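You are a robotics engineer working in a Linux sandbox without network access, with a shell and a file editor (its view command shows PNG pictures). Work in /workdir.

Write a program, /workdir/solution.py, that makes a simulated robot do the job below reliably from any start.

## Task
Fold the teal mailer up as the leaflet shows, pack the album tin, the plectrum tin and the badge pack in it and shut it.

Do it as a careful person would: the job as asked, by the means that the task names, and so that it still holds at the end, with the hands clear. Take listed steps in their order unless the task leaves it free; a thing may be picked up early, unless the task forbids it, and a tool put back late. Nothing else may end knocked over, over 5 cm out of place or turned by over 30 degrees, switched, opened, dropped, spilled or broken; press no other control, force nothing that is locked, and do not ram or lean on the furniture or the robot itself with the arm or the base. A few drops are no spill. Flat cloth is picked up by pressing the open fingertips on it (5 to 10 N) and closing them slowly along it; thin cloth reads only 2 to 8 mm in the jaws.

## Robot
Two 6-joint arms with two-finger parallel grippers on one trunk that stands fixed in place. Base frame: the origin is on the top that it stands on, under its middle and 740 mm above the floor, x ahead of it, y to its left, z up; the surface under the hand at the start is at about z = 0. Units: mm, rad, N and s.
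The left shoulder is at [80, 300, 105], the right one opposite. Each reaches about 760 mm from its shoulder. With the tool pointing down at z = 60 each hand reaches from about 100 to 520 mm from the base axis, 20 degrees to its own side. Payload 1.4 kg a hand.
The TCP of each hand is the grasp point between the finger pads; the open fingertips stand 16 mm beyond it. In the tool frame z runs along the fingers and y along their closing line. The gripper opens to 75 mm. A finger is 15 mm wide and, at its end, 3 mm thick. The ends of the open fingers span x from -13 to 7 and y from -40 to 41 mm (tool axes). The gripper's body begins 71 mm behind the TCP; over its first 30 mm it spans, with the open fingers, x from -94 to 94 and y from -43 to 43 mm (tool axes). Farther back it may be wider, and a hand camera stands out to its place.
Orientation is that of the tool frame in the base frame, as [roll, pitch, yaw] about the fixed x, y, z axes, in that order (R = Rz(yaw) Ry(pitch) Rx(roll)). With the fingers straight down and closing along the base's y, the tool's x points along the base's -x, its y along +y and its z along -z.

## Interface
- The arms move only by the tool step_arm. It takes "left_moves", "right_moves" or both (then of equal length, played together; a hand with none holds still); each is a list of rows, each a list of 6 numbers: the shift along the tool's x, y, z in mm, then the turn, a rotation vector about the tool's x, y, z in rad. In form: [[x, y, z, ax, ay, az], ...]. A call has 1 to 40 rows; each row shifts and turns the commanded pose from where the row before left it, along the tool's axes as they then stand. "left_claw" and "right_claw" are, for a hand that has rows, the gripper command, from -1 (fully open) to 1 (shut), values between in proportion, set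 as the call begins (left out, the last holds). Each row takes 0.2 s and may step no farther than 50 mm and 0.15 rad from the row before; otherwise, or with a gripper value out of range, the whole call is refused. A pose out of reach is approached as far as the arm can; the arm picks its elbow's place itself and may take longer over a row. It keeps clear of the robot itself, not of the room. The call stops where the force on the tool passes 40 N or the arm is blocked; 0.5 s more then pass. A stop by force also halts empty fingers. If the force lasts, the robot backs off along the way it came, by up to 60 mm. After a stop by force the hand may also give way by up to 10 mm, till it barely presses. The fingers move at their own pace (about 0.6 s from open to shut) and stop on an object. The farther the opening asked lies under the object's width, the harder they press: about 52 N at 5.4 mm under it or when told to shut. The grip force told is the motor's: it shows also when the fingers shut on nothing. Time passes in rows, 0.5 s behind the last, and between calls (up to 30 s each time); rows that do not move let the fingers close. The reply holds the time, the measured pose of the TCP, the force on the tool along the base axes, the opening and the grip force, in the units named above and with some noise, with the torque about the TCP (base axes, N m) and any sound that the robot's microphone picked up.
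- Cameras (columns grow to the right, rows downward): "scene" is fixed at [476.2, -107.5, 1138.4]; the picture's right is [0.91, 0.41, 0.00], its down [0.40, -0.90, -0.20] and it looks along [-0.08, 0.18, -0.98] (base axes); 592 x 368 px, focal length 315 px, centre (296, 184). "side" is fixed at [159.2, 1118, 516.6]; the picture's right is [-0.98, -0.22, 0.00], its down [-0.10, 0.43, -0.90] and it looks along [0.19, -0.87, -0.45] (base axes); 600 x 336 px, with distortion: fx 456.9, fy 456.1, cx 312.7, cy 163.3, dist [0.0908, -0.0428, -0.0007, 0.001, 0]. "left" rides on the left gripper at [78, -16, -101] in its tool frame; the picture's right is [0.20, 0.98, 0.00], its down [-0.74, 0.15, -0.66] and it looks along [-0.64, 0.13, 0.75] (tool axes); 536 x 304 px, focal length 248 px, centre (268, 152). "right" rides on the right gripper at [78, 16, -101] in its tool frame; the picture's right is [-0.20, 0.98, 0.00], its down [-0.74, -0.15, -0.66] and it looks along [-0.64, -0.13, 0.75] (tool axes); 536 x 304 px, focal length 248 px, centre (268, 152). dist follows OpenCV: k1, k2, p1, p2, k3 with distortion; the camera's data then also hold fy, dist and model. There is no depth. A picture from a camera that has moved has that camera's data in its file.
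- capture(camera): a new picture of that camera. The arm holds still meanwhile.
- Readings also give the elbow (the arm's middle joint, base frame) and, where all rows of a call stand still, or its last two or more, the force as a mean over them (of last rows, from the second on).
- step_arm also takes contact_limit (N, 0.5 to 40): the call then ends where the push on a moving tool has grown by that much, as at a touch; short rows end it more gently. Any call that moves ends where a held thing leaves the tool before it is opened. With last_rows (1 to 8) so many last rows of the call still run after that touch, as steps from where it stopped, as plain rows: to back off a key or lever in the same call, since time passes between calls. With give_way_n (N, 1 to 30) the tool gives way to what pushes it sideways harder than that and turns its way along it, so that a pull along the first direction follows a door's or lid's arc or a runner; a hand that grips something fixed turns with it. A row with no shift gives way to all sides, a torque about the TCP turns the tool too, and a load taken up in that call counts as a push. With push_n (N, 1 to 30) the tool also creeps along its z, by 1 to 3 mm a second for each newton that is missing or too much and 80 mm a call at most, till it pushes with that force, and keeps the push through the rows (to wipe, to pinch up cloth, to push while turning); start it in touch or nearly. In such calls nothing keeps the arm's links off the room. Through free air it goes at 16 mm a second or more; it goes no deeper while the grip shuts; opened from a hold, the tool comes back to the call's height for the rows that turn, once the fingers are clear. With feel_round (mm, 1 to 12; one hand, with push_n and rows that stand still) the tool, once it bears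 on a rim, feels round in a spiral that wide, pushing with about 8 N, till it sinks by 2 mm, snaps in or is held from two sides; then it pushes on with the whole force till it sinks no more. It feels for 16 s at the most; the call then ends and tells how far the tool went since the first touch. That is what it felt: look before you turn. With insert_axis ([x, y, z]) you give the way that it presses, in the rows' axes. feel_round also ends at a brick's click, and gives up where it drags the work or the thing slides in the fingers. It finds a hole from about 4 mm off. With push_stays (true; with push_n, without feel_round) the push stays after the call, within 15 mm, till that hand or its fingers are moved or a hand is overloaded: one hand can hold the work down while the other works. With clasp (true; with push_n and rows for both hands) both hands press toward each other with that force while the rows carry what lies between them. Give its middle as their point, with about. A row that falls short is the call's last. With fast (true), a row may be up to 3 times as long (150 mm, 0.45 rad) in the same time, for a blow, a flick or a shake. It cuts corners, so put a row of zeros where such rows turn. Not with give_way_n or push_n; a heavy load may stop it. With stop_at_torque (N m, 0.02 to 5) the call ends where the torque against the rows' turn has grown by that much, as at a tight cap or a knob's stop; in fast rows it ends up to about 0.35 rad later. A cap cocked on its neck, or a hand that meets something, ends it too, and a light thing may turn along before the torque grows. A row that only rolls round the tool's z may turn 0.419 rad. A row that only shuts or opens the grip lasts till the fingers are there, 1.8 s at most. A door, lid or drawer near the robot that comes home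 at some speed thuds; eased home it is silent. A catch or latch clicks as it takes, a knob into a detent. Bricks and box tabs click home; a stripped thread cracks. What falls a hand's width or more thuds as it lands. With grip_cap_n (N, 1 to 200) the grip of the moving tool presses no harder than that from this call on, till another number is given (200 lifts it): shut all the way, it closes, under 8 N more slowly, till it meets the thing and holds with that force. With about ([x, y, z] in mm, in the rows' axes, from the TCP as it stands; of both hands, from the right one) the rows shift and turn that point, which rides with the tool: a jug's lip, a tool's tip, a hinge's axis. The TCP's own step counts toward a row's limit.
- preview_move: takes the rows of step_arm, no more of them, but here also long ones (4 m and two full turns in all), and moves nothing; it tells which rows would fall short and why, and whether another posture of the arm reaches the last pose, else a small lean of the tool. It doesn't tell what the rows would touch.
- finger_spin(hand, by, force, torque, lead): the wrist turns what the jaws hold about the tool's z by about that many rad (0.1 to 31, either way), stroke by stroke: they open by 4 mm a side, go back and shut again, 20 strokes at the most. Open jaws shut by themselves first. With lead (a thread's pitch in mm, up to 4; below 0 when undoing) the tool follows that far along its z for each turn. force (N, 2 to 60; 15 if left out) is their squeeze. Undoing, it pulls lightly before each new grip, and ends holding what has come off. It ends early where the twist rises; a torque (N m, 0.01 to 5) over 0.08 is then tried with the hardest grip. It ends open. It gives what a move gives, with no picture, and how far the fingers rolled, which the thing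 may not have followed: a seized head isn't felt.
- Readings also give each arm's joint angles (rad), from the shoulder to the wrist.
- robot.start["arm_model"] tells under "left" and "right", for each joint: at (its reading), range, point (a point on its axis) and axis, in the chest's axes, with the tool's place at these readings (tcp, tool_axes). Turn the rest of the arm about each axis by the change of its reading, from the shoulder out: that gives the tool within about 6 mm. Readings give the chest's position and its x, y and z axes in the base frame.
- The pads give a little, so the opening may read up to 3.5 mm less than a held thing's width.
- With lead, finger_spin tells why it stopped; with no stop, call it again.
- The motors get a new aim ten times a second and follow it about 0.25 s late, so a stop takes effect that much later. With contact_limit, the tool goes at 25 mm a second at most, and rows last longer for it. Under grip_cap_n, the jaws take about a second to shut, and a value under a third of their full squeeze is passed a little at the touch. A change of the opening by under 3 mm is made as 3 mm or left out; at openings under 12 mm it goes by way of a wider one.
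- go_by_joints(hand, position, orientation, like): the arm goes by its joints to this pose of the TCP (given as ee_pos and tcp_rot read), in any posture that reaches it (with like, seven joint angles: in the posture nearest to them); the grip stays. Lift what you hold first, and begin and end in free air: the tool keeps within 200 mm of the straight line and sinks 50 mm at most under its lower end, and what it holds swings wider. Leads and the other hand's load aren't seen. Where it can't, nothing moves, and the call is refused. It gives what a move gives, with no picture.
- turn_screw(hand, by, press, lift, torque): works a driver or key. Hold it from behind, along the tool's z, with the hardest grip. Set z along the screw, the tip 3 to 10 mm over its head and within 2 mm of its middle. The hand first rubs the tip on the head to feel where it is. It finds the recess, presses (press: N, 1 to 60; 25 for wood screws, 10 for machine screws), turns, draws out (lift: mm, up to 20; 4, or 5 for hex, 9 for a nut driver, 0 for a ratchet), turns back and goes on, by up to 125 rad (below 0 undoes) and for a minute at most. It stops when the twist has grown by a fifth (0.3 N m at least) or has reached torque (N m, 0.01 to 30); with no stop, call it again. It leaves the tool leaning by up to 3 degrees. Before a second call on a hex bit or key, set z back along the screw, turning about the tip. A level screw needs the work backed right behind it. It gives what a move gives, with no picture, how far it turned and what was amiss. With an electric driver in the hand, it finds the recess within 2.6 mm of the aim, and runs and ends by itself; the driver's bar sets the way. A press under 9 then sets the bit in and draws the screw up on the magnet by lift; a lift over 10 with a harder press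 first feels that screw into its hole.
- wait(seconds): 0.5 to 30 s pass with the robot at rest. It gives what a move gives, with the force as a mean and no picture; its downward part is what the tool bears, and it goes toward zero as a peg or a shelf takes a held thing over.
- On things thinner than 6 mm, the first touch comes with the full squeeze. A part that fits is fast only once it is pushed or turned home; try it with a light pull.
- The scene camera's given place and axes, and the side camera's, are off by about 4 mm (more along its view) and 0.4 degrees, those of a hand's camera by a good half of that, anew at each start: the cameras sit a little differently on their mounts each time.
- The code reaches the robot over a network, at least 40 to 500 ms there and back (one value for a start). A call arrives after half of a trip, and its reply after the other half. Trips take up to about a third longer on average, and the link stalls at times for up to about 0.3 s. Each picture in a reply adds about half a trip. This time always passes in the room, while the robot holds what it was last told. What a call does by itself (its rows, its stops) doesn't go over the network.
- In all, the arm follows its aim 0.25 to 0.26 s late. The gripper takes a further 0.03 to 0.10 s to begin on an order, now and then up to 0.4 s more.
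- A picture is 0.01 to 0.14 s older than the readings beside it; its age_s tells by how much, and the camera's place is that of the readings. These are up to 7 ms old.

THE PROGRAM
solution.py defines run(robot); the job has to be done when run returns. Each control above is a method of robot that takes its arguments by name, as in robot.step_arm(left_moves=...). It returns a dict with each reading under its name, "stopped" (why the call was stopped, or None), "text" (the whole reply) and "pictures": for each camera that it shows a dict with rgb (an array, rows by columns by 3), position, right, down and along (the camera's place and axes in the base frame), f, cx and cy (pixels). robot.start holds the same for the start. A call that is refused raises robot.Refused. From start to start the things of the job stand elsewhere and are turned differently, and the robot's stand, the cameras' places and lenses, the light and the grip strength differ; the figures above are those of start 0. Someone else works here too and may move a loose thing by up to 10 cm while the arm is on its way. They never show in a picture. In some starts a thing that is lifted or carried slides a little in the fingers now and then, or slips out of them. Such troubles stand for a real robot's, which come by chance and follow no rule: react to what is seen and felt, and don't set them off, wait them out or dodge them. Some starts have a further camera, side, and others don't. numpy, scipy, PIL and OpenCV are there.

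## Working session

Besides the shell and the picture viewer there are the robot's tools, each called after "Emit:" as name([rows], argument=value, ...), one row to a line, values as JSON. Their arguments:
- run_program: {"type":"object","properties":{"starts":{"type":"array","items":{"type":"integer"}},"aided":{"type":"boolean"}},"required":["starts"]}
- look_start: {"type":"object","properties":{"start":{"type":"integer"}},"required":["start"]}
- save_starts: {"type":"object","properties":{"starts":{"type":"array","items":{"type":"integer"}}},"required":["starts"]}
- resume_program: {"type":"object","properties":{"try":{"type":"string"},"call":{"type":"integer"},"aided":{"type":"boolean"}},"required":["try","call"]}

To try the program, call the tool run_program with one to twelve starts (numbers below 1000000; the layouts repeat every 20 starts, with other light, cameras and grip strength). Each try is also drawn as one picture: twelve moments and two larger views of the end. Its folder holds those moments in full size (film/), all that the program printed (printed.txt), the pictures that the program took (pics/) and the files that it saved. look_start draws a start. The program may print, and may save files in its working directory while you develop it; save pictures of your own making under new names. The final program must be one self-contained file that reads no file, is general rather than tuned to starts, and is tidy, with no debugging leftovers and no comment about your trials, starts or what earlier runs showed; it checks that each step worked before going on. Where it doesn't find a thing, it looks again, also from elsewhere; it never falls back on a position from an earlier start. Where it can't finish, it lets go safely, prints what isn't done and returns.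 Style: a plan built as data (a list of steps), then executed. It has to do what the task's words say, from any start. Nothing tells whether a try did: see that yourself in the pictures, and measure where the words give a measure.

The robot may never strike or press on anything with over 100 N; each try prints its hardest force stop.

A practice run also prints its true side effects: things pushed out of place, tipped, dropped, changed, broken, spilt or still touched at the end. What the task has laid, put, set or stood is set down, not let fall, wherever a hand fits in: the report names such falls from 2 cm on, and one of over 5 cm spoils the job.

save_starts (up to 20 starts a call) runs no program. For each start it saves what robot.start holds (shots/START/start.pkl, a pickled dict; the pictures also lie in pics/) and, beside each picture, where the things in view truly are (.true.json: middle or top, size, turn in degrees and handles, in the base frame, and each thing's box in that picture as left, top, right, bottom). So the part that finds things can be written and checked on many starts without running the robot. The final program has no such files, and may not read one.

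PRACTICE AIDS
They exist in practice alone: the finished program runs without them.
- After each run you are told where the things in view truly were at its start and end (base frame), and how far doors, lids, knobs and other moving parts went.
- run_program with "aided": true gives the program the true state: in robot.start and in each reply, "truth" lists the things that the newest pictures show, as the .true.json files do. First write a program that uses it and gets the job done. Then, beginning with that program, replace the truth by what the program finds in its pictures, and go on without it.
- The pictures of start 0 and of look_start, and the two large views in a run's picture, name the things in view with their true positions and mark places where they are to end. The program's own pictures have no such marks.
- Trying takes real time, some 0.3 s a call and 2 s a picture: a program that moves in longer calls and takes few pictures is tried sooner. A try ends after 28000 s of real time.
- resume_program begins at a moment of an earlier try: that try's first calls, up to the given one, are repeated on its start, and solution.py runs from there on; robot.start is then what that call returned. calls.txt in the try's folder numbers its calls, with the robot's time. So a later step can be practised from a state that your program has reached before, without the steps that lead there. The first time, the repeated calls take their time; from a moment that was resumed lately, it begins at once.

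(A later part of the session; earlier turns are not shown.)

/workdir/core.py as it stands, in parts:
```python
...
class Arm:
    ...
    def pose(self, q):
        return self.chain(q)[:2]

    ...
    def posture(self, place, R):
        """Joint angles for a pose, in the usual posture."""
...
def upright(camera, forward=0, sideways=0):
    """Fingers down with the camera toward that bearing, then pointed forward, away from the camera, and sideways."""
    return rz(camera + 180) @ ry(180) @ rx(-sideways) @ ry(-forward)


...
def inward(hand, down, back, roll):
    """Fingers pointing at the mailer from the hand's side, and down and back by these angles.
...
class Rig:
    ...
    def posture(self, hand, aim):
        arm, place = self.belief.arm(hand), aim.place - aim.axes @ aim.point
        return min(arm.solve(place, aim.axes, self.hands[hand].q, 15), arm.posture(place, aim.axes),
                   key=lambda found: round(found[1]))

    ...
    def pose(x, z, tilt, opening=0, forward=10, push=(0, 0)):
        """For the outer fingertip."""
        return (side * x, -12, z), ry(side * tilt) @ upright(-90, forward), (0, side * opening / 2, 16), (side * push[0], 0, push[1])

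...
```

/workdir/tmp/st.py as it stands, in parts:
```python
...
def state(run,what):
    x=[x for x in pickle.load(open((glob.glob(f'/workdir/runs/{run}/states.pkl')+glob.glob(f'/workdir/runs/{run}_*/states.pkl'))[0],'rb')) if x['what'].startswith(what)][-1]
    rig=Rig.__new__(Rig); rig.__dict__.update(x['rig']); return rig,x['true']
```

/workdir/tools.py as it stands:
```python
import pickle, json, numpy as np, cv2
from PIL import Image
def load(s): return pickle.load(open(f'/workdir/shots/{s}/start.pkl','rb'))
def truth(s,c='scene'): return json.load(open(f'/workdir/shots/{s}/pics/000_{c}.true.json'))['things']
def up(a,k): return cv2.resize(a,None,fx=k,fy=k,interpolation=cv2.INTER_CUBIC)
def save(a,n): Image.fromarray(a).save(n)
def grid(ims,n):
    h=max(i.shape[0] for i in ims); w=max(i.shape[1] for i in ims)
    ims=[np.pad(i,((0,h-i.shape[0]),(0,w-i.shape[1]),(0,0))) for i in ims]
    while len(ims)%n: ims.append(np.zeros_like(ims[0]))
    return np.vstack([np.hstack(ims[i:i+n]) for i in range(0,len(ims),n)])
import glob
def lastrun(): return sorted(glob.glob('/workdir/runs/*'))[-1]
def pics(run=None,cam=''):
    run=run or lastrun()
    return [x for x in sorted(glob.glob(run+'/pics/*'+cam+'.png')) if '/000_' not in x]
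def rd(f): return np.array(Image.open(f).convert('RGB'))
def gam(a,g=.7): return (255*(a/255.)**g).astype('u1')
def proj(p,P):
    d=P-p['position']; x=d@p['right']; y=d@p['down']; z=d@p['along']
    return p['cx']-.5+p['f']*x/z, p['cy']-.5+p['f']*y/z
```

```bash
cd /workdir; W=220 ./L 060_start23 64 100
```

```text
64   LOOK right d[6,4,1.0]
64    STROKE [[-81.0, 241.0], [148.0, -59.0]] 28 [[[356.0, 170.0], [261.0, 134.0]], [[417.0, -202.0], [490.0, -166.0]]]
65 stroke>travel  l[-101,257,35] e[-1,2,0] F[3,0,1] w0.0 
66 stroke>travel  r[165,-76,36] e[0,0,1] F[0,0,2] w0.0 
68   LOOK left d[6,4,0.9]
69 stroke  l[-101,256,0] e[-1,1,4] F[-1,-1,9] r[165,-75,2] e[0,1,6] F[0,-1,6] 
70 stroke  l[-100,252,0] e[-14,8,1] F[-7,6,6] r[163,-74,2] e[10,-10,0] F[5,-7,7] 
71 stroke  l[-144,164,4] e[9,-1,5] F[0,5,7] r[200,12,5] e[-1,7,4] F[0,-5,3]  @343,-98,0,-5
72 stroke  l[-171,171,49] e[0,3,0] F[0,1,-2] r[220,-1,45] e[2,-2,-6] F[3,4,-1]  @341,-95,0,-5
75   LOOK right d[7,3,1.0]
75    STROKE [[-148.0, 59.0], [148.0, -59.0]] 4 [[[204.0, -23.0], [194.0, -48.0]], [[491.0, -161.0], [490.0, -166.0]]]
76 stroke>travel  l[-166,78,35] e[-1,2,0] F[-1,3,0] w0.0 
77 stroke>travel  r[165,-76,32] e[0,0,-3] F[4,1,1] w0.0 
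79   LOOK left d[6,3,1.0]
80 stroke  l[-165,75,2] e[-1,-1,6] F[2,1,9] r[166,-76,3] e[0,0,7] F[2,1,7] 
81 stroke  l[-161,77,1] e[-10,14,0] F[-8,5,7] r[158,-72,2] e[5,-9,0] F[6,-4,5] 
82 stroke  l[-164,74,1] e[-4,37,0] F[-4,12,12] r[156,-73,3] e[4,-5,0] F[4,0,5] 
83 stroke  l[-173,51,50] e[0,2,-1] F[0,0,-2] r[168,-85,52] e[2,-5,0] F[-6,-1,-3] 
86   LOOK right d[6,3,1.0]
86    STROKE [[-148.0, 59.0], [148.0, -59.0]] 4 [[[204.0, -23.0], [194.0, -48.0]], [[491.0, -161.0], [490.0, -166.0]]]
87 stroke>travel  l[-165,77,35] e[0,1,0] F[1,-4,1] w0.0 
88 stroke>travel  r[166,-79,36] e[1,-3,1] F[2,-1,2] w0.0 
90   LOOK left d[6,3,1.0]
91 stroke  l[-165,76,2] e[-1,0,6] F[0,1,9] r[166,-78,3] e[1,-2,7] F[4,1,8] 
92 stroke  l[-162,77,1] e[-11,14,0] F[-6,4,9] r[159,-75,2] e[6,-11,0] F[1,-7,4] 
93 stroke  l[-165,74,1] e[-5,37,0] F[-4,14,12] r[159,-75,2] e[6,-7,0] F[7,1,4] 
94 stroke  l[-173,49,50] e[0,1,-1] F[1,0,-2] r[168,-84,49] e[2,-4,-4] F[-1,-1,-2] 
97   LOOK right d[6,3,1.0]
97    STROKE [[-148.0, 59.0], [148.0, -59.0]] 4 [[[204.0, -23.0], [194.0, -48.0]], [[491.0, -161.0], [490.0, -166.0]]]
98 stroke>travel  l[-161,78,35] e[4,2,0] F[1,-4,0] w0.0 
99 stroke>travel  r[166,-77,38] e[1,-1,3] F[2,0,1] w0.0 
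```

```bash
cd /workdir; for s in 24 25 26 27 29 30 31 32 35 36 37; do echo "== $s $(grep -m1 'far' runs/060_start$s/log.txt | sed 's/.*far/far/') $(grep '## fold the left wing' runs/060_start$s/log.txt | sed 's/.*@/@/')"; grep -A12 '## fold the left wing' runs/060_start$s/log.txt | grep ' l\[' | head -2 | cut -c1-170; done; cat tmp/st.py; cat tmp/fake.py | head -80
```

```text
== 24 far edge of the table t=57  @173,106,0,-122 10:23 @318,-27,0,-93 10:53
432 approach>travel  l[-187,129,126] e[0,-3,-4] F[0,-2,-0] w75.0 
435 fold_left_wing  l[-56,65,126] e[-3,-3,-4] F[-3,-4,-0] lWg=134
== 25 far edge of the table t=43  @342,38,0,-79 10:23 @305,-24,0,-93 10:51
438 approach>travel  l[-184,128,131] e[4,-3,1] F[-0,-2,1] w74.8 
441 fold_left_wing  l[-53,63,128] e[-1,-4,-2] F[-2,-4,-1] L=-3 lWg=134
== 26 far edge of the table t=49  @372,46,0,86 10:24 @325,-13,0,-90 10:53
494 approach>travel  l[-179,135,144] e[8,4,14] F[-0,0,2] w75.0 
497 approach>travel  l[-179,136,142] e[8,4,12] F[-0,-2,-0] w75.0 
== 27 far edge of the table t=46  @304,211,0,156 10:23 @315,-24,0,-90 10:50
455 approach>travel  l[-188,130,129] e[0,-2,-1] F[0,-2,-0] w75.0 
458 fold_left_wing  l[-53,66,127] e[-0,-1,-3] F[-2,-5,-1] L=-2 T=18 lWg=135
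== 29 far edge of the table t=42  @393,31,0,-4 10:23 @324,-64,0,-87 10:52
438 approach>travel  l[-187,133,128] e[1,2,-2] F[-1,0,1] w74.9 
441 fold_left_wing  l[-54,64,123] e[-1,-3,-7] F[-3,-3,0] F=91 lWg=138
== 30 far edge of the table t=46  @328,80,0,20 10:22 @333,-21,0,-90 10:51
426 approach>travel  l[-187,134,131] e[1,3,1] F[-0,1,1] w75.1 
429 fold_left_wing  l[-54,68,127] e[-1,0,-3] F[-1,-7,-1] lWg=135
== 31 far edge of the table t=40  @382,129,0,132 10:22 @326,-16,0,-91 10:53
505 approach>travel  l[-182,139,148] e[5,8,18] F[-0,-2,1] w74.8  @328,-16,0,-91
508 approach>travel  l[-182,136,144] e[5,5,14] F[1,-3,-1] w74.8 
== 32 far edge of the table t=45  @218,58,0,-3 10:22 @328,-19,0,-90 10:49
410 approach>travel  l[-190,129,125] e[-2,-2,-5] F[-1,-1,0] w74.9 
413 fold_left_wing  l[-53,67,127] e[-0,-0,-3] F[-3,1,1] L=-3 lWg=137
== 35 far edge of the table t=50  @346,16,0,37 10:22 @307,-27,0,-90 10:57
446 approach>travel  l[-186,130,127] e[2,-2,-3] F[0,-0,1] w74.8 
449 fold_left_wing  l[-55,65,126] e[-2,-3,-4] F[-3,-1,2] lWg=132
== 36 far edge of the table t=42  @371,120,0,13 10:23 @318,-14,0,-91 10:47
400 approach>travel  l[-189,132,133] e[-2,1,3] F[-1,-1,2] w74.9 
403 fold_left_wing  l[-56,63,125] e[-3,-5,-5] F[-1,-4,0] lWg=134
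== 37 far edge of the table t=44  @310,102,0,-95 10:23 @319,-20,0,-91 10:50
415 approach>travel  l[-185,134,134] e[2,3,4] F[-1,1,2] w75.0 
418 fold_left_wing  l[-55,65,126] e[-2,-3,-4] F[-2,-4,-0] lWg=134
import sys,glob; sys.path.insert(0,'/workdir')
from dbg import *
def state(run,what):
    x=[x for x in pickle.load(open((glob.glob(f'/workdir/runs/{run}/states.pkl')+glob.glob(f'/workdir/runs/{run}_*/states.pkl'))[0],'rb')) if x['what'].startswith(what)][-1]
    rig=Rig.__new__(Rig); rig.__dict__.update(x['rig']); return rig,x['true']
"""kinematic dry run with a rendered mailer: catches code errors, reach and room problems"""
import sys,os; sys.path.insert(0,'/workdir'); os.makedirs('/tmp/dry',exist_ok=True); os.chdir('/tmp/dry')
if os.path.exists('log.txt'): os.remove('log.txt')
import dev, core
from dbg import *
from tools import load,truth
class Fake:
    class Refused(Exception): pass
    def __init__(s,n):
        s.start=load(n); s.S=dict(s.start); s.arm={h:Arm(s.S['arm_model'][h],vec(0,0,105)) for h in HANDS}; s.q={h:np.array(s.S[h+'_joint angles'])[JOINTS] for h in HANDS}
        s.pose={h:(np.array(s.S[h+'_ee_pos']),Rotation.from_euler('xyz',s.S[h+'_tcp_rot']).as_matrix()) for h in HANDS}; s.T={t['name']:t for t in truth(n)}; s.t=0; s.worst=0
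    def capture(s,camera): return {'pictures':{camera:s.start['pictures'][camera]}}
    def step_arm(s,**k):
        rig=dev.SPY.rig
        for h in HANDS:
            for r in k.get(h+'_moves',[]):
                assert np.linalg.norm(r[:3])<=50 and np.linalg.norm(r[3:])<=.15
                p,R=s.pose[h]; s.pose[h]=(p+R@r[:3],R@turned(r[3:])); s.q[h],e=s.arm[h].solve(*s.pose[h],s.q[h])
            if h+'_moves' in k:
                H=rig.hands[h]; m=min(s.arm[h].margin(q) for q in H.trail[-len(k[h+'_moves']):])
                if m<.06: dev.SPY.log('   MARGIN',h,round(m,2),np.minimum(H.q-H.arm.range[:,0],H.arm.range[:,1]-H.q).round(2))
                s.S[h+'_joint angles']=list(np.insert(H.q,2,0)); s.S[h+'_ee_pos']=s.pose[h][0]; s.n=len(k[h+'_moves'])
            if h+'_claw' in k:
                w=37.5*(1-k[h+'_claw']); near=[i for i in rig.items.values() if apart(i.centre,s.pose[h][0])<40]
                s.S[h+'_gripper_width']=max(w,near[0].kind.width if near else 2.3)
        s.t+=.2*s.n+.5; s.S.update(t=s.t,text='t: 1\nheard: click, click' if k.get('grip_cap_n')==8 else 't: 1'); return dict(s.S)
def main(n,until=None):
    F=Fake(n); m=true_mailer(truth(n)); st={'n':0}
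    def search(B,view,reach,turn):
        if turn==180: B.lay(m.place,m.yaw,3)
    def absorb(B,views,watch): B.tally[:]=50; B.cov=np.diag(np.minimum(np.diag(B.cov),1)); return True
    items={k:Item(k,F.T[k]['centre'],F.T[k]['yaw']) for k in KINDS if k in F.T}
    for k,p in zip(KINDS,((330,-330),(450,-300),(400,-200))): items.setdefault(k,Item(k,(*p,8),30))
    rel=core.set_down
    def release(rig,aims):
        H=rig.hands['right']; items[H.item[0]]=Item(H.item[0],(*aims[-1].place[:2],8),0); rel(rig,aims)
    def draw_near(rig,item):
        dn(rig,item); items[item.name]=Item(item.name,item.centre-100*unit((item.centre-rig.hands['right'].arm.base)*(1,1,0)),item.yaw)
    dn=core.draw_near; core.draw_near=draw_near
    Belief.search=search; Belief.absorb=absorb; core.spot=lambda v,name,z=0:copy.copy(items[name]); core.set_down=release
    dev.go(F,until=until); core.set_down=rel; core.draw_near=dn
if __name__=='__main__':
    for n in sys.argv[2:]: main(int(n),sys.argv[1] or None)
```

```bash
cd /workdir; sed -n '494,497p' runs/060_start26/calls.txt | cut -c1-400; cat > tmp/a1.py <<'E'
from st import *
np.set_printoptions(precision=2,suppress=True,linewidth=200)
for s in (24,26,27,30,31,32,36,37):
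    rig,T=state(f'060_start{s}','fold the left wing')
    (_,_,z),axes=HANDLE; finger=(0,-OPEN/2*np.sign(axes[1,1]),16)
    aim=rig.at((-178,95,z),inward('left',28,15,90),finger)
    q,miss=rig.posture('left',aim); A=rig.hands['left'].arm
    print(s,rig.far,q,round(miss,1),np.minimum(q-A.range[:,0],A.range[:,1]-q),A.pose(q)[0])
print(A.range.T)
E
cd tmp; python a1.py
```

```text
494 939.6 s step_arm
495 939.9 s capture
496 940.3 s capture
497 941.6 s step_arm
24 734.0 [ 0.02  0.25  1.71  0.75  0.54 -1.02] 0.0 [2.6  1.78 1.34 0.78 0.5  1.03] [451.18 170.09 140.93]
26 730.0 [-0.04  0.25  1.71  0.79  0.51 -1.13] 0.0 [2.54 1.78 1.34 0.74 0.47 0.93] [453.52 191.07 139.84]
27 745.3333333333334 [-0.    0.22  1.76  0.75  0.54 -1.04] 0.0 [2.58 1.76 1.3  0.78 0.51 1.02] [443.53 178.78 135.13]
30 752.0 [-0.02  0.25  1.71  0.75  0.52 -1.07] 0.0 [2.56 1.79 1.35 0.79 0.49 0.99] [459.47 184.12 141.88]
31 744.0 [-0.02  0.28  1.68  0.82  0.54 -1.08] 0.0 [2.56 1.78 1.37 0.72 0.51 0.98] [454.51 186.98 134.67]
32 732.0 [-0.02  0.21  1.75  0.71  0.52 -1.05] 0.0 [2.56 1.74 1.3  0.83 0.49 1.01] [453.38 183.6  145.77]
36 726.0 [-0.01  0.29  1.67  0.83  0.55 -1.16] 0.0 [2.57 1.77 1.38 0.7  0.51 0.9 ] [455.94 183.12 131.15]
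37 742.0 [-0.02  0.28  1.68  0.82  0.5  -1.12] 0.0 [2.56 1.78 1.38 0.71 0.47 0.94] [453.25 180.81 139.93]
[[-2.58 -1.54  0.03 -1.54  0.03 -2.06]
 [ 3.02  2.06  3.05  1.54  3.11  2.06]]
```

```bash
cd /workdir; cat > tmp/a2.py <<'E'
from st import *
np.set_printoptions(precision=3,suppress=True,linewidth=200)
for s,ns in ((26,(496,499,502,512)),(31,(507,510,513)),(36,(402,)),(30,(428,))):
    rig,T=state(f'060_start{s}','fold the left wing')
    (_,_,z),axes=HANDLE; finger=(0,-OPEN/2*np.sign(axes[1,1]),16)
    for n in ns:
        d=pickle.load(open(f'/workdir/runs/060_start{s}/looks/{n}.pkl','rb'))
        rig.belief.mean=d['pre'][0]
        aim=rig.at((-178,95,z),inward('left',28,15,90),finger)
        q,miss=rig.posture('left',aim)
        print(s,n,q,d['views'][0]['joints'][0]-q, dev_e if 0 else '')
E
cd tmp; python a2.py; cd ..; ls runs/060_start26 runs/060_start26/film; ls runs/060_start26/pics | tail -8
```

```text
26 496 [-0.042  0.243  1.722  0.784  0.51  -1.121] [ 0.023  0.003 -0.055  0.019  0.01   0.042] 
26 499 [-0.044  0.242  1.722  0.782  0.511 -1.121] [ 0.023  0.008 -0.055  0.021  0.009  0.037] 
26 502 [-0.044  0.24   1.724  0.779  0.511 -1.119] [ 0.023  0.008 -0.057  0.017  0.009  0.037] 
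26 512 [-0.044  0.24   1.723  0.778  0.512 -1.118] [ 0.023  0.008 -0.054  0.018  0.008  0.036] 
31 507 [-0.021  0.282  1.674  0.817  0.541 -1.082] [ 0.012  0.006 -0.068  0.021 -0.002  0.028] 
31 510 [-0.022  0.292  1.659  0.833  0.539 -1.095] [ 0.013  0.01  -0.064  0.034  0.     0.023] 
31 513 [-0.021  0.303  1.644  0.845  0.537 -1.105] [ 0.012  0.015 -0.07   0.042  0.002  0.023] 
36 402 [-0.009  0.288  1.673  0.831  0.55  -1.157] [-0.003 -0.004 -0.006  0.005  0.002 -0.009] 
30 428 [-0.022  0.255  1.704  0.747  0.522 -1.07 ] [ 0.003  0.003 -0.008 -0.005  0.002  0.002] 
runs/060_start26:
calls.txt
film
film.png
log.txt
looks
pics
printed.txt
solution.py
states.pkl

runs/060_start26/film:
00_0s.png
01_227s.png
02_414s.png
03_547s.png
04_647s.png
05_685s.png
06_774s.png
07_859s.png
08_921s.png
09_942s.png
10_955s.png
11_959s.png
539_left.json
539_left.png
540_scene.json
540_scene.png
542_left.json
542_left.png
543_scene.json
543_scene.png
```

```bash
cd /workdir; for s in 26 31; do grep -nE ' l\[|##' runs/060_start$s/log.txt | sed -E 's/^[0-9]+://' | awk '$1>385 && $1<506' | cut -c1-220 | tail -32; echo; done
```

```text
387 roll_wall>swing  l[-47,-66,46] e[-0,-1,-1] F[-4,-2,-1] lO=1 rO=11 rW=6 rI=5 @328,-15,1,-91
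409 let_go>grip  l[-48,-65,44] e[0,-2,-3] F[0,-1,-0] w49.2 F=87
410 let_go  l[-46,-65,105] e[1,-2,-1] F[0,-1,-3] 
410 ## roll the left wall t=764 F=87 B=88 T=20 lFE=85 lBE=90 rFE=90 rBE=90 rO=90 rW=80 rI=99 @325,-17,0,-91 10:47
418 roll_wall>approach>travel  l[-275,-13,44] e[0,-1,-1] F[1,-0,1] w0.0 
421 roll_wall  l[-272,-13,12] e[0,-1,-0] F[-3,1,1] 
423 roll_wall  l[-223,-13,24] e[1,-1,-0] F[-1,0,-3] lO=3 lW=2
425 roll_wall  l[-204,-12,71] e[1,-0,-1] F[-1,0,-3] lO=27 lW=9 lI=8
426 roll_wall  l[-228,-11,40] e[-1,1,-1] F[0,1,-0] w75.0 lO=30 lW=6 lI=6
427 roll_wall  l[-112,-14,102] e[-1,-2,-0] F[-1,-1,0] lFE=90 lO=90
428 roll_wall  l[-78,-13,71] e[2,-1,-2] F[-4,-2,-1] lW=79 lI=12
429 roll_wall  l[-98,-15,20] e[-5,-3,-5] F[4,1,3] lW=98 lI=54
430 latch  l[-98,-15,24] e[-3,-3,-8] F[-0,-1,-4] w8.5 lW=73 lI=107 @325,-14,2,-91
431 latch>grip  l[-98,-15,24] e[-3,-3,-8] F[-0,-0,-1] w15.5 lW=76 lI=104 left hand out of reach, approached as far as the arm can: row 1 (row 1: the arm can't take that pose from this posture; short by 0.0 mm and 0.052 r
432 latch>grip  l[-92,-6,45] e[3,6,13] F[0,1,-2] w15.6 lW=78 lI=102
433 latch>grip  l[-95,-7,44] e[0,5,12] F[-3,-0,0] w9.3 
434 latch  l[-95,-11,39] e[0,1,12] F[0,2,15] lW=80 @322,-17,0,-90 heard: click, click
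435 latch  l[-99,-9,52] e[-5,2,10] F[-6,-4,-6] F=89 @324,-9,6,-90
436 latch>grip  l[-97,-8,54] e[-2,3,13] F[-2,-2,-3] w38.3 lI=100
437 latch  l[-91,-3,118] e[4,9,13] F[-1,-0,-2] 
441 ## pack the album tin t=820 F=89 B=88 T=20 lFE=90 lBE=90 lO=90 lW=80 lI=100 rFE=90 rBE=90 rO=90 rW=80 rI=99 @323,-12,0,-90 10:50
450 approach>travel>go_home>travel  l[-453,-61,164] e[7,6,14] F[-0,2,0] w75.0 
456 ## pack the plectrum tin t=859 F=89 B=89 L=-2 T=19 lFE=90 lBE=90 lO=90 lW=80 lI=100 rFE=90 rBE=90 rO=90 rW=80 rI=99 @324,-13,0,-90 10:51
471 ## pack the badge pack t=895 F=89 B=89 L=-2 T=18 lFE=90 lBE=90 lO=90 lW=80 lI=100 rFE=90 rBE=90 rO=90 rW=80 rI=99 @325,-13,0,-90 10:52
488 ## fold the left wing t=927 F=89 B=89 L=-2 T=18 lFE=90 lBE=90 lO=90 lW=80 lI=100 rFE=90 rBE=90 rO=90 rW=80 rI=99 @325,-13,0,-90 10:53
494 approach>travel  l[-179,135,144] e[8,4,14] F[-0,0,2] w75.0 
497 approach>travel  l[-179,136,142] e[8,4,12] F[-0,-2,-0] w75.0 
500 approach>travel  l[-179,137,143] e[9,5,13] F[-0,1,2] w75.0 

392 roll_wall>swing  l[-47,-63,46] e[-2,-0,-0] F[-3,-2,-1] lO=1 rO=11 rW=5 rI=5 @321,-15,0,-91
415 let_go>grip  l[-47,-61,45] e[1,-2,-1] F[-0,-1,0] w49.3 
416 let_go  l[-47,-59,106] e[1,-0,0] F[2,1,-2] 
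416 ## roll the left wall t=715 F=87 B=88 T=20 lFE=86 lBE=81 lWg=-6 rFE=90 rBE=90 rO=90 rW=80 rI=99 @316,-20,0,-91 10:48
424 square_up>inspect>vantage  l[-91,-62,150] e[-0,0,1] F[2,2,1] 
427 roll_wall>approach>travel  l[-274,-13,44] e[1,-1,-1] F[-3,2,-0] w0.0 
430 roll_wall  l[-271,-14,11] e[1,-2,-1] F[-0,-0,2] 
432 roll_wall  l[-226,-14,24] e[-2,-2,-0] F[-1,-1,-3] 
434 roll_wall  l[-206,-13,70] e[-1,-1,-1] F[-2,-0,-3] lO=27 lW=9 lI=8
435 roll_wall  l[-229,-13,40] e[-2,-1,-1] F[3,-2,2] w74.5 lO=30 lW=6 lI=6
436 roll_wall  l[-113,-13,102] e[-2,-1,0] F[-2,-0,2] lFE=90 lBE=90 lO=90
437 roll_wall  l[-80,-13,71] e[-0,-1,-2] F[-4,-3,-1] lW=80 lI=12
438 roll_wall  l[-98,-16,18] e[-5,-4,-7] F[3,1,2] lW=98 lI=55
439 latch  l[-97,-15,24] e[-2,-3,-8] F[-0,0,-4] w8.5 lW=72 lI=108 @318,-17,3,-91
440 latch>grip  l[-98,-15,24] e[-3,-3,-8] F[1,-1,-0] w15.6 lW=69 left hand out of reach, approached as far as the arm can: row 1 (row 1: the arm can't take that pose from this posture; short by 0.0 mm and 0.052 rad)
441 latch>grip  l[-94,-9,45] e[1,3,13] F[1,0,-2] w15.6 lW=71 lI=101
442 latch>grip  l[-94,-9,45] e[1,3,13] F[-2,-1,-1] w13.6 
443 latch  l[-94,-16,30] e[1,-4,3] F[2,1,9] lI=103 @314,-21,0,-91
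444 latch  l[-101,-37,4] e[-6,-25,-23] F[4,4,6] lW=78 @308,-16,0,-89
445 latch  l[-102,-37,4] e[-7,-25,-23] F[5,3,9] lW=80 lI=101
446 latch  l[-108,-20,27] e[-13,-8,-3] F[-4,-1,-7] F=91 @322,-4,16,-91 heard: click, click
447 latch  l[-110,-19,29] e[-15,-7,-3] F[-2,0,-7] w8.8 
448 latch>grip  l[-99,-8,42] e[-4,4,10] F[1,2,-2] w14.6  @318,-10,12,-91
449 latch  l[-100,-3,58] e[-1,5,12] F[-3,-3,-1] 
450 latch>grip  l[-99,-4,58] e[0,5,13] F[1,-0,-0] w37.7  @318,-11,10,-91
451 latch  l[-91,-4,118] e[4,8,13] F[-1,-0,-3] 
455 ## pack the album tin t=777 F=90 B=88 T=20 lFE=90 lBE=90 lWg=-6 lO=90 lW=80 lI=100 rFE=90 rBE=90 rO=90 rW=80 rI=99 @316,-15,0,-91 10:51
464 approach>travel>go_home>travel  l[-458,-56,162] e[3,5,12] F[2,-0,-2] w74.8 
470 ## pack the plectrum tin t=810 F=90 B=89 L=-2 T=17 lFE=90 lBE=90 lWg=-6 lO=90 lW=80 lI=100 rFE=90 rBE=90 rO=90 rW=80 rI=99 @325,-16,0,-91 10:52
485 ## pack the badge pack t=839 F=90 B=89 T=17 lFE=90 lBE=90 lWg=-6 lO=90 lW=80 lI=100 rFE=90 rBE=90 rO=90 rW=80 rI=99 @326,-16,0,-91 10:53
499 ## fold the left wing t=861 F=90 B=89 T=17 lFE=90 lBE=90 lWg=-6 lO=90 lW=80 lI=100 rFE=90 rBE=90 rO=90 rW=80 rI=99 @326,-16,0,-91 10:53
505 approach>travel  l[-182,139,148] e[5,8,18] F[-0,-2,1] w74.8  @328,-16,0,-91
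```

View /workdir/runs/060_start26/film/10_955s.png

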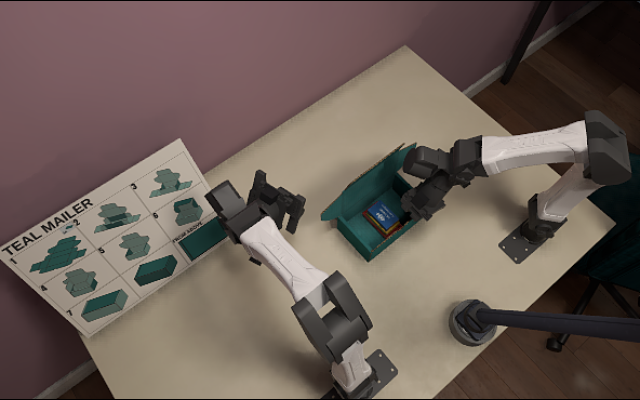

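```bash
cd /workdir; grep -h "out of reach\|stopped" runs/0[56]*/log.txt | sed -E 's/ [lr]\[.*(left|right) hand out/ \1 hand out/' | cut -c1-260 | tail -20; cat > tmp/a3.py <<'E'
from st import *
np.set_printoptions(precision=2,suppress=True,linewidth=200)
for s in (24,26,27,29,30,31,32,36,37):
  for hand in HANDS:
    rig,T=state(f'060_start{s}',f'roll the {hand} wall')
    A=rig.hands[hand].arm; o=''
    for z in (32,):
        aim=rig.at((SIDE[hand]*95,-12,z),upright(-90,28))
        q,miss=rig.posture(hand,aim)
        print(s,hand,rig.belief.mean[[0,1,5]].round(),q,round(miss,1),np.minimum(q-A.range[:,0],A.range[:,1]-q))
E
cd tmp; python a3.py
```

```text
68 stroke  right hand out of reach, approached as far as the arm can: row 3 (row 3: the arm would meet the robot's body; short by 6.0 mm and 0.017 rad)
148 start_crease>pry  left hand out of reach, approached as far as the arm can: row 2 (row 2: the arm would meet the other arm; short by 3.0 mm and 0.0 rad)
476 tuck_in  r[25,-10,125] e[0,-3,8] F[1,0,2] w47.6 T=107 stopped in row 2 (right hand): the held thing left the tool; the commanded pose is now the measured one
266 inspect>vantage  left hand out of reach, approached as far as the arm can: row 5 (row 5: the arm would meet the other arm; short by 5.0 mm and 0.07 rad)
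496 tuck_in  r[23,-22,88] e[-2,-4,-1] F[0,-0,-0] L=69 T=106 @337,-2,0,-86 stopped in row 9 (right hand): the held thing left the tool; the commanded pose is now the measured one
26 lay_aside>pick  r[-163,306,55] e[4,0,1] F[-1,1,-1]  stopped in row 4 (right hand): the held thing left the tool; the commanded pose is now the measured one
26 !! Trying to lay the things aside: stopped in row 4 (right hand): the held thing left the tool; the commanded pose is now the measured one.
38 lay_aside>travel  r[-407,464,55] e[20,-32,4] F[0,-1,0]  stopped in row 10 (right hand): the held thing left the tool; the commanded pose is now the measured one
38 !! Trying to lay the things aside: stopped in row 10 (right hand): the held thing left the tool; the commanded pose is now the measured one.
276 hold_down>approach>travel  right hand out of reach, approached as far as the arm can: row 27 (row 27: the arm would meet the other arm; short by 2.0 mm and 0.07 rad)
410 latch>grip  right hand out of reach, approached as far as the arm can: row 1 (row 1: the arm can't take that pose from this posture; short by 0.0 mm and 0.07 rad)
488 tuck_in  r[27,-21,89] e[2,-2,-0] F[1,0,2] L=68 T=105 @353,-5,0,-83 stopped in row 9 (right hand): the held thing left the tool; the commanded pose is now the measured one
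431 latch>grip  left hand out of reach, approached as far as the arm can: row 1 (row 1: the arm can't take that pose from this posture; short by 0.0 mm and 0.052 rad)
397 approach>travel  r[-120,-31,244] e[-120,-2,128] F[1,-0,0]  heard: thud stopped in row 28 (right hand): the held thing left the tool; the commanded pose is now the measured one
397 !! Trying to pack the badge pack: stopped in row 28 (right hand): the held thing left the tool; the commanded pose is now the measured one.
440 latch>grip  left hand out of reach, approached as far as the arm can: row 1 (row 1: the arm can't take that pose from this posture; short by 0.0 mm and 0.052 rad)
24 left [318. -24. -91.] [0.86 0.07 2.06 0.62 1.92 0.86] 0.0 [2.16 1.61 0.99 0.91 1.19 1.2 ]
24 right [320. -21. -91.] [ 0.72 -0.05  2.2   0.61  1.86  0.63] 0.1 [2.3  1.49 0.85 0.93 1.24 1.43]
26 left [324. -22. -91.] [0.79 0.1  2.05 0.66 1.88 0.69] 0.0 [2.23 1.63 1.   0.88 1.23 1.37]
26 right [329. -18. -90.] [ 0.74 -0.04  2.18  0.57  1.87  0.7 ] 0.0 [2.28 1.5  0.88 0.96 1.24 1.36]
27 left [319. -26. -91.] [0.82 0.09 2.05 0.68 1.91 0.78] 0.0 [2.2  1.63 1.   0.85 1.2  1.28]
27 right [323. -21. -90.] [ 0.75 -0.06  2.2   0.6   1.88  0.7 ] 0.0 [2.27 1.48 0.86 0.94 1.22 1.36]
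29 left [320. -30. -92.] [0.85 0.08 2.05 0.63 1.9  0.76] 0.0 [2.17 1.62 1.   0.91 1.21 1.3 ]
29 right [322. -24. -91.] [ 0.69 -0.04  2.2   0.64  1.83  0.68] 0.0 [2.33 1.5  0.86 0.9  1.28 1.37]
30 left [325. -21. -91.] [0.8  0.08 2.05 0.64 1.88 0.73] 0.0 [2.22 1.62 1.   0.9  1.23 1.33]
30 right [330. -19. -90.] [ 0.74 -0.02  2.17  0.59  1.93  0.72] 0.1 [2.28 1.51 0.88 0.95 1.17 1.34]
31 left [317. -23. -91.] [0.82 0.08 2.06 0.68 1.91 0.76] 0.0 [2.2  1.62 0.99 0.86 1.2  1.3 ]
31 right [324. -20. -90.] [ 0.74 -0.04  2.19  0.6   1.87  0.73] 0.0 [2.28 1.49 0.87 0.93 1.24 1.33]
32 left [320. -20. -91.] [0.82 0.06 2.08 0.6  1.9  0.8 ] 0.0 [2.2  1.6  0.98 0.94 1.21 1.26]
32 right [323. -18. -90.] [ 0.75 -0.04  2.18  0.55  1.9   0.71] 0.0 [2.27 1.49 0.87 0.99 1.21 1.35]
36 left [322. -21. -91.] [0.8  0.11 2.04 0.69 1.92 0.66] 0.0 [2.22 1.65 1.01 0.85 1.19 1.39]
36 right [321. -21. -91.] [ 0.77 -0.07  2.2   0.59  1.88  0.72] 0.0 [2.25 1.47 0.85 0.95 1.22 1.34]
37 left [320. -21. -91.] [0.8  0.08 2.07 0.68 1.87 0.73] 0.0 [2.22 1.61 0.98 0.86 1.24 1.33]
37 right [324. -19. -91.] [ 0.74 -0.04  2.19  0.62  1.87  0.69] 0.0 [2.28 1.49 0.86 0.92 1.24 1.37]
```

```bash
cd /workdir; grep -l "out of reach" runs/*/log.txt runs/*/printed.txt 2>/dev/null; for f in $(grep -l "out of reach" runs/05*/log.txt); do echo == $f; grep -A14 "out of reach" $f | grep -v LOOK | cut -c1-250 | head -12; done
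```

```text
runs/051_start0/log.txt
runs/052_start0/log.txt
runs/057_start21/log.txt
runs/057_start33/log.txt
runs/060_start26/log.txt
runs/060_start31/log.txt
runs/019_start0/printed.txt
runs/021_start0/printed.txt
runs/024_start0/printed.txt
runs/028_start0/printed.txt
runs/029_start0/printed.txt
runs/031_start0/printed.txt
runs/032_start0/printed.txt
== runs/051_start0/log.txt
68 stroke  l[-10,149,-2] e[10,-1,-49] F[-3,-5,-1] r[310,4,2] e[-0,6,-48] F[-2,5,0]  @296,-63,0,-88 right hand out of reach, approached as far as the arm can: row 3 (row 3: the arm would meet the robot's body; short by 6.0 mm and 0.017 rad)
68 !! Trying to slide the mailer into place: the arm fell short.
68 ## END t=113 cpu=1  @296,-63,0,-88
== runs/052_start0/log.txt
148 start_crease>pry  l[2,299,22] e[2,-6,-11] F[-2,11,-1] T=22 left hand out of reach, approached as far as the arm can: row 2 (row 2: the arm would meet the other arm; short by 3.0 mm and 0.0 rad)
148 !! Trying to lift the edge of the tuck flap: the arm fell short.
148 ## END t=236 cpu=11 T=22 @347,-125,0,1
== runs/057_start21/log.txt
266 inspect>vantage  l[-134,-116,96] e[-45,-44,-11] F[-2,-2,-0]  left hand out of reach, approached as far as the arm can: row 5 (row 5: the arm would meet the other arm; short by 5.0 mm and 0.07 rad)
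266 !! Trying to fold in the left front ear: the arm fell short.
267 let_go>grip  r[47,-68,40] e[2,-0,-4] F[1,-1,-0] w49.0 
268 let_go  r[47,-67,102] e[2,1,-2] F[-2,0,-3] 
268 ## fold in the right back ear t=472 F=76 B=72 T=20 lFE=89 lBE=82 lWg=-7 rFE=-19 rBE=-16 @325,1,0,-91 08:38
268    TIGHT left {'other': 7, 'front': 28} [230.  54. 116.]
269 _front>pinch_front>approach>travel  l[-45,-84,103] e[2,1,0] F[1,0,-1] w48.6 GAP5 
272 hold_front>pinch_front  l[-43,-69,44] e[4,1,-0] F[1,-1,2] 
273 hold_front>pinch_front>grip  l[-42,-68,44] e[5,2,-1] F[1,1,2] w2.3 
274 sweep_finger>approach>travel  r[185,114,65] e[-0,-1,-0] F[-0,0,1] w0.0 
277 sweep_finger  r[57,62,22] e[1,-2,-3] F[2,-4,1] B=62 rBE=172 @331,5,0,-89
278 sweep_finger  r[151,0,108] e[1,0,-2] F[-2,-3,-3] rBE=90
== runs/057_start33/log.txt
276 hold_down>approach>travel  r[-188,-53,55] e[-28,-68,15] F[1,-0,1] w0.0  right hand out of reach, approached as far as the arm can: row 27 (row 27: the arm would meet the other arm; short by 2.0 mm and 0.07 rad)
276 !! Trying to fold up the back wall: the arm fell short.
277 hold_down>approach>travel  r[-161,17,40] e[-1,2,-0] F[-0,1,-1] w0.0 
280 hold_down  r[-165,17,1] e[-5,2,-2] F[0,1,20] 
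281 approach>travel  l[-56,339,36] e[-1,-1,1] F[0,1,1] w0.0 
284 fold_back  l[-54,235,9] e[1,3,0] F[2,7,-0] B=4 L=7 T=41 @335,-99,0,-2
285 fold_back  l[-62,33,180] e[-7,2,-2] F[-6,5,-4] B=91 L=9 T=20
286 fold_back  l[-53,50,84] e[2,-13,22] F[0,0,4] B=93 L=2
287 fold_back  l[-58,16,48] e[-3,-1,6] F[1,2,4] GAP9 B=128
288 fold_back  l[-60,9,26] e[-5,2,-1] F[-1,8,21] GAP-15 NEAR:lcam-rpalm-2 B=148 lBE=-24 rBE=-24
289 fold_back  l[-61,8,19] e[-6,3,-4] F[-2,7,23] GAP-8 NEAR:lcam-rpalm-4 F=80 B=151 L=-2 lBE=-38 rBE=-38
290 fold_back  l[-58,161,84] e[-3,1,-1] F[3,-2,-1] NEAR:lcam-rpalm-2 B=89 L=1 lBE=-18
```

```bash
cd /workdir; SKIP=xxxx W=200 ./L 060_start29 345 432 | grep -E "@|!!|##|MISFIT|TIGHT|NEAR|heard"; echo; for s in 24 25 26 27 30 31 32 35 36 37; do echo "== $s $(grep -E '##' runs/060_start$s/log.txt | grep -E 'left back ear|roll|pack the alb|left wing|right wing|tuck the|shut|END' | sed -E 's/.*@([^ ]*).*/\1/' | tr '\n' ' ')"; done
```

```text
345 latch  l[-98,-13,26] e[-3,-1,-6] F[-1,-1,-4] w8.4 lW=70 lI=110 @317,-26,1,-92
350 latch  l[-100,-19,18] e[-5,-7,-9] F[1,1,23]  @315,-27,0,-92 heard: click, click
357 ## pack the album tin t=650 F=89 B=88 T=19 lFE=90 lBE=90 lWg=-7 lO=90 lW=80 lI=100 rFE=90 rBE=90 rO=90 rW=79 rI=100 @315,-27,0,-92 10:48
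365    TIGHT right {'other': -53, 'tuck': 23} [282. -29. 131.]
371 set_down  r[3,6,6] e[3,-1,-1] F[0,-1,5]  @317,-28,0,-92
373 ## pack the plectrum tin t=685 F=89 B=89 L=-2 T=18 lFE=90 lBE=90 lWg=-7 lO=90 lW=80 lI=100 rFE=90 rBE=90 rO=90 rW=79 rI=100 @318,-28,0,-92 10:49
388 ## pack the badge pack t=717 F=89 B=89 T=18 lFE=90 lBE=90 lWg=-7 lO=90 lW=80 lI=100 rFE=90 rBE=90 rO=90 rW=79 rI=100 @318,-28,0,-92 10:50
397 approach>travel  r[-120,-31,244] e[-120,-2,128] F[1,0,0]  heard: thud stopped in row 28 (right hand): the held thing left the tool; the commanded pose is now the measured one
397 !! Trying to pack the badge pack: stopped in row 28 (right hand): the held thing left the tool; the commanded pose is now the measured one.
402 take_aim>draw_near  r[-189,-62,57] e[0,-1,-3] F[2,0,-4] lI=99 @314,-67,0,-85
426   MISFIT right d[3,36,-6.2] ~lWg
426    TIGHT right {'tuck': 6, 'front': 36} [292. -71. 132.]
430 set_down  r[2,21,42] e[1,0,1] F[-1,0,2] L=-3 @322,-64,1,-87
432 pack  r[-1,-22,117] e[-1,0,0] F[0,2,-2] L=-1 T=16 @324,-64,0,-87
432 ## fold the left wing t=792 F=89 B=89 T=16 lFE=90 lBE=90 lWg=-7 lO=90 lW=80 lI=99 rFE=90 rBE=90 rO=90 rW=79 rI=100 @324,-64,0,-87 10:52

== 24 321,-23,0,-90 326,-25,0,-91 321,-29,0,-93 316,-28,0,-92 318,-27,0,-93 318,-28,0,-92 323,-31,2,-90 332,-25,0,-88 326,-26,0,-90 
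== 25 311,-17,0,-89 315,-20,0,-90 310,-25,0,-91 302,-23,0,-93 305,-24,0,-93 305,-24,0,-91 308,-25,2,-90 317,-20,0,-87 311,-13,0,-92 
== 26 320,-13,0,-89 332,-13,0,-90 325,-17,0,-91 323,-12,0,-90 325,-13,0,-90 326,-13,0,-89 
== 27 318,-17,0,-89 324,-19,0,-90 318,-24,0,-91 315,-24,0,-90 315,-24,0,-90 316,-24,0,-89 324,-23,1,-86 333,-18,0,-84 325,-22,0,-87 
== 30 319,-19,0,-89 333,-20,0,-90 327,-22,0,-91 325,-19,0,-91 333,-21,0,-90 336,-23,0,-89 344,-23,1,-86 352,-18,0,-84 344,-22,0,-87 
== 31 320,-14,1,-90 325,-16,0,-90 316,-20,0,-91 316,-15,0,-91 326,-16,0,-91 329,-15,0,-91 
== 32 331,-17,0,-89 338,-18,0,-90 331,-21,0,-91 325,-20,0,-90 328,-19,0,-90 330,-21,0,-89 336,-21,2,-86 341,-19,0,-85 334,-20,0,-87 
== 35 309,-20,1,-91 314,-24,0,-90 309,-27,0,-90 306,-28,0,-90 307,-27,0,-90 310,-29,0,-89 316,-32,1,-87 326,-26,0,-85 322,-27,0,-86 
== 36 317,-15,0,-90 323,-16,0,-90 320,-16,0,-91 317,-14,0,-91 318,-14,0,-91 318,-15,0,-89 322,-17,3,-88 328,-11,0,-86 323,-13,0,-88 
== 37 313,-19,0,-90 322,-19,0,-90 314,-22,0,-91 314,-20,0,-91 319,-20,0,-91 321,-22,0,-90 327,-24,2,-87 335,-20,0,-86 325,-20,0,-90 
```

```bash
cd /workdir; SKIP=xxxx W=200 ./L 060_start30 440 475 | tail -32; echo;  SKIP=xxxx W=200 ./L 060_start32 180 200; echo; SKIP=xxxx W=200 ./L 060_start35 150 176
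```

```text
440   LOOK right d[-5,1,-0.2] L:44/42(73,114/114) T:17/17(42,78/78) rWg:102/88(13,16/16?)
441 inspect>vantage  r[147,-73,157] e[-2,0,-1] F[1,0,-2] B=91 @344,-23,1,-86
443   LOOK right d[-5,1,-0.3] rWg:90/88(12,12/13)
443 ## tuck the flap in t=849 F=90 B=91 L=42 T=17 lFE=90 lBE=90 lWg=172 lO=90 lW=80 lI=99 rFE=90 rBE=90 rWg=88 rO=90 rW=80 rI=99 @344,-23,1,-86 10:54
444 bend_tuck>travel  r[22,-10,230] e[-3,2,-1] F[1,-2,-2] w75.1 
445 bend_tuck  r[29,-18,130] e[4,8,2] F[2,-4,3] L=45 T=75 @356,-16,0,-83
446 bend_tuck  r[28,-17,130] e[3,2,5] F[1,-3,5] w71.6 
447 bend_tuck  r[26,-15,128] e[1,1,5] F[2,0,5] w63.5 T=87
448 bend_tuck  r[26,-12,125] e[1,1,5] F[1,3,7] w53.9 T=99 @353,-17,0,-84
449 bend_tuck  r[26,-9,124] e[1,0,5] F[0,1,6] w47.3 T=110
450 bend_tuck  r[25,-5,124] e[0,1,6] F[1,1,6] w37.7 T=124
451 tilt_lid  l[-61,13,91] e[-3,4,-4] F[-2,2,2] r[25,-17,91] e[0,0,3] F[1,0,7] L=68 @355,-16,0,-84
452 tuck_in  r[26,-16,94] e[1,1,2] F[1,0,-2] w62.1 T=110
453 tuck_in  r[71,-31,134] e[1,0,-2] F[-1,0,-3] T=105
455   LOOK right d[-2,1,0.2] L:80/68(31,78/94) T:106/105(2,25/28?)
456 inspect>vantage  r[144,-25,145] e[1,0,-1] F[0,3,2] 
458   LOOK right d[-1,1,0.1] L:73/68(37,65/72) T:105/105(7,7/10?)
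459 inspect>vantage  r[107,-70,132] e[0,-1,-3] F[2,-1,-2] 
461   LOOK right d[-1,2,-0.0] T:119/105(4,29/35?)
462 inspect>vantage  r[157,-19,97] e[-1,1,-2] F[-1,0,1] 
464   LOOK right d[-2,2,-0.1] T:120/105(28,55/60?)
465 inspect>vantage  r[145,-59,115] e[-1,0,-1] F[1,-3,-1] 
467   LOOK right d[-2,2,-0.1] T:114/105(5,5/11?)
468 inspect>vantage  r[187,-65,132] e[0,2,0] F[0,2,2] 
470   LOOK right d[-2,2,-0.2] T:120/105(2,29/35?)
470 !! Trying to tuck the flap in: the cameras do not make out the tuck.
471 tilt_lid  l[-55,12,113] e[-3,0,-5] F[1,0,0] L=42 T=69 @347,-20,1,-85
473   LOOK right d[-1,2,-0.1] L:42/42(61,97/101) T:69/69(43,77/77)
474 inspect>vantage  r[77,-216,200] e[1,2,1] F[2,1,0] 

180 inspect>vantage  l[86,162,182] e[1,-2,1] F[-3,2,-3] 
182   LOOK left d[-15,0,-0.3] lBE:-18/-16(15,15/16) rBE:-18/-34(16,16/18)
183 let_go  r[-159,19,61] e[0,1,-2] F[0,1,-2] NEAR:rJ5-pole10 
183 ## turn the box t=338 F=77 B=88 T=17 lFE=-17 lBE=-16 rFE=-18 rBE=-34 @354,-101,0,-1 10:32
184 approach>travel  r[-147,-59,86] e[-1,2,-2] F[-2,1,-2] rBE=-16
185 approach>travel  r[-17,-76,102] e[0,2,0] F[0,0,2] w49.2 
187   LOOK right d[-15,0,-0.3]
188 pinch_front  r[-18,-65,41] e[-1,3,-2] F[1,-1,1] 
189 pinch_front>grip  r[-19,-65,40] e[-1,3,-3] F[-2,0,2] w2.2 
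190 go_home>travel  l[-88,541,150] e[-1,-1,0] F[3,1,0] w74.9 
191 carry  r[-87,46,40] e[0,2,-3] F[0,-3,0] B=86 @334,-30,0,-54
193   LOOK left d[-14,0,-0.5] F:76/77(0,0/0?) B:86/86(0,49/53)
193 !! Trying to turn the box: the left hand finds no place to look from.
194 let_go>grip  r[-19,-67,39] e[-1,1,-4] F[1,-1,2] w49.0 
195 let_go  r[-18,-67,100] e[0,2,-2] F[1,-3,-4] 
196 approach>travel  r[46,-81,101] e[-1,2,-2] F[0,2,1] w49.0 
198   LOOK right d[-13,0,-0.5]
199 hold_front>pinch_front  r[46,-69,43] e[-1,0,-1] F[1,0,3] 
200 pinch_front>grip  r[45,-69,41] e[-2,0,-3] F[1,0,2] w2.2 

150   LOOK right d[6,1,0.2]
151 fold_front  r[-26,-119,4] e[-1,0,0] F[1,-5,0] 
152 fold_front  r[-26,-22,40] e[-1,-5,-2] F[2,-6,3] F=135
153 fold_front  r[-25,-13,26] e[0,-7,0] F[-2,-9,18] F=152 lFE=-45 rFE=-45
154 fold_front  r[-24,-124,106] e[1,1,1] F[-4,3,-2] F=84 lFE=-34 rFE=-34
156   LOOK right d[7,2,0.1] F:84/84(37,94/103) lFE:-34/-34(0,21/22?) rFE:-23/-34(0,5/9?)
157 inspect>vantage  r[-34,-41,184] e[0,1,2] F[1,-1,1] 
159   LOOK right d[7,2,0.2] lFE:-34/-34(23,44/46) rFE:-33/-34(0,1/2?)
160 inspect>vantage  r[-21,-60,173] e[-1,1,-2] F[0,-1,-1] 
162   LOOK right d[7,1,0.2] lFE:-34/-34(24,38/40) rFE:-27/-34(6,6/8?)
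163 inspect>vantage  r[110,-71,104] e[1,0,1] F[3,1,1] 
165   LOOK right d[7,1,0.2] rFE:-25/-34(0,1/1?)
166 inspect>vantage  r[-4,-83,111] e[1,2,1] F[3,1,2] 
168   LOOK right d[7,1,0.2] rFE:-25/-34(0,5/12?)
169 inspect>vantage  r[71,-96,112] e[0,-3,-1] F[-6,-1,-3] 
171   LOOK right d[7,1,0.2] rFE:-25/-34(0,5/9?)
171 !! Trying to fold up the front wall: the cameras do not make out the right front ear.
172 back_out  l[-26,24,17] e[0,2,-5] F[0,0,-2] 
173 approach>travel  l[-24,29,35] e[1,1,-5] F[0,0,-2] w0.0 
175   LOOK left d[7,1,0.3] rFE:-28/-34
176 hold_down  l[-26,38,-3] e[-1,10,-6] F[-2,2,18] 
```

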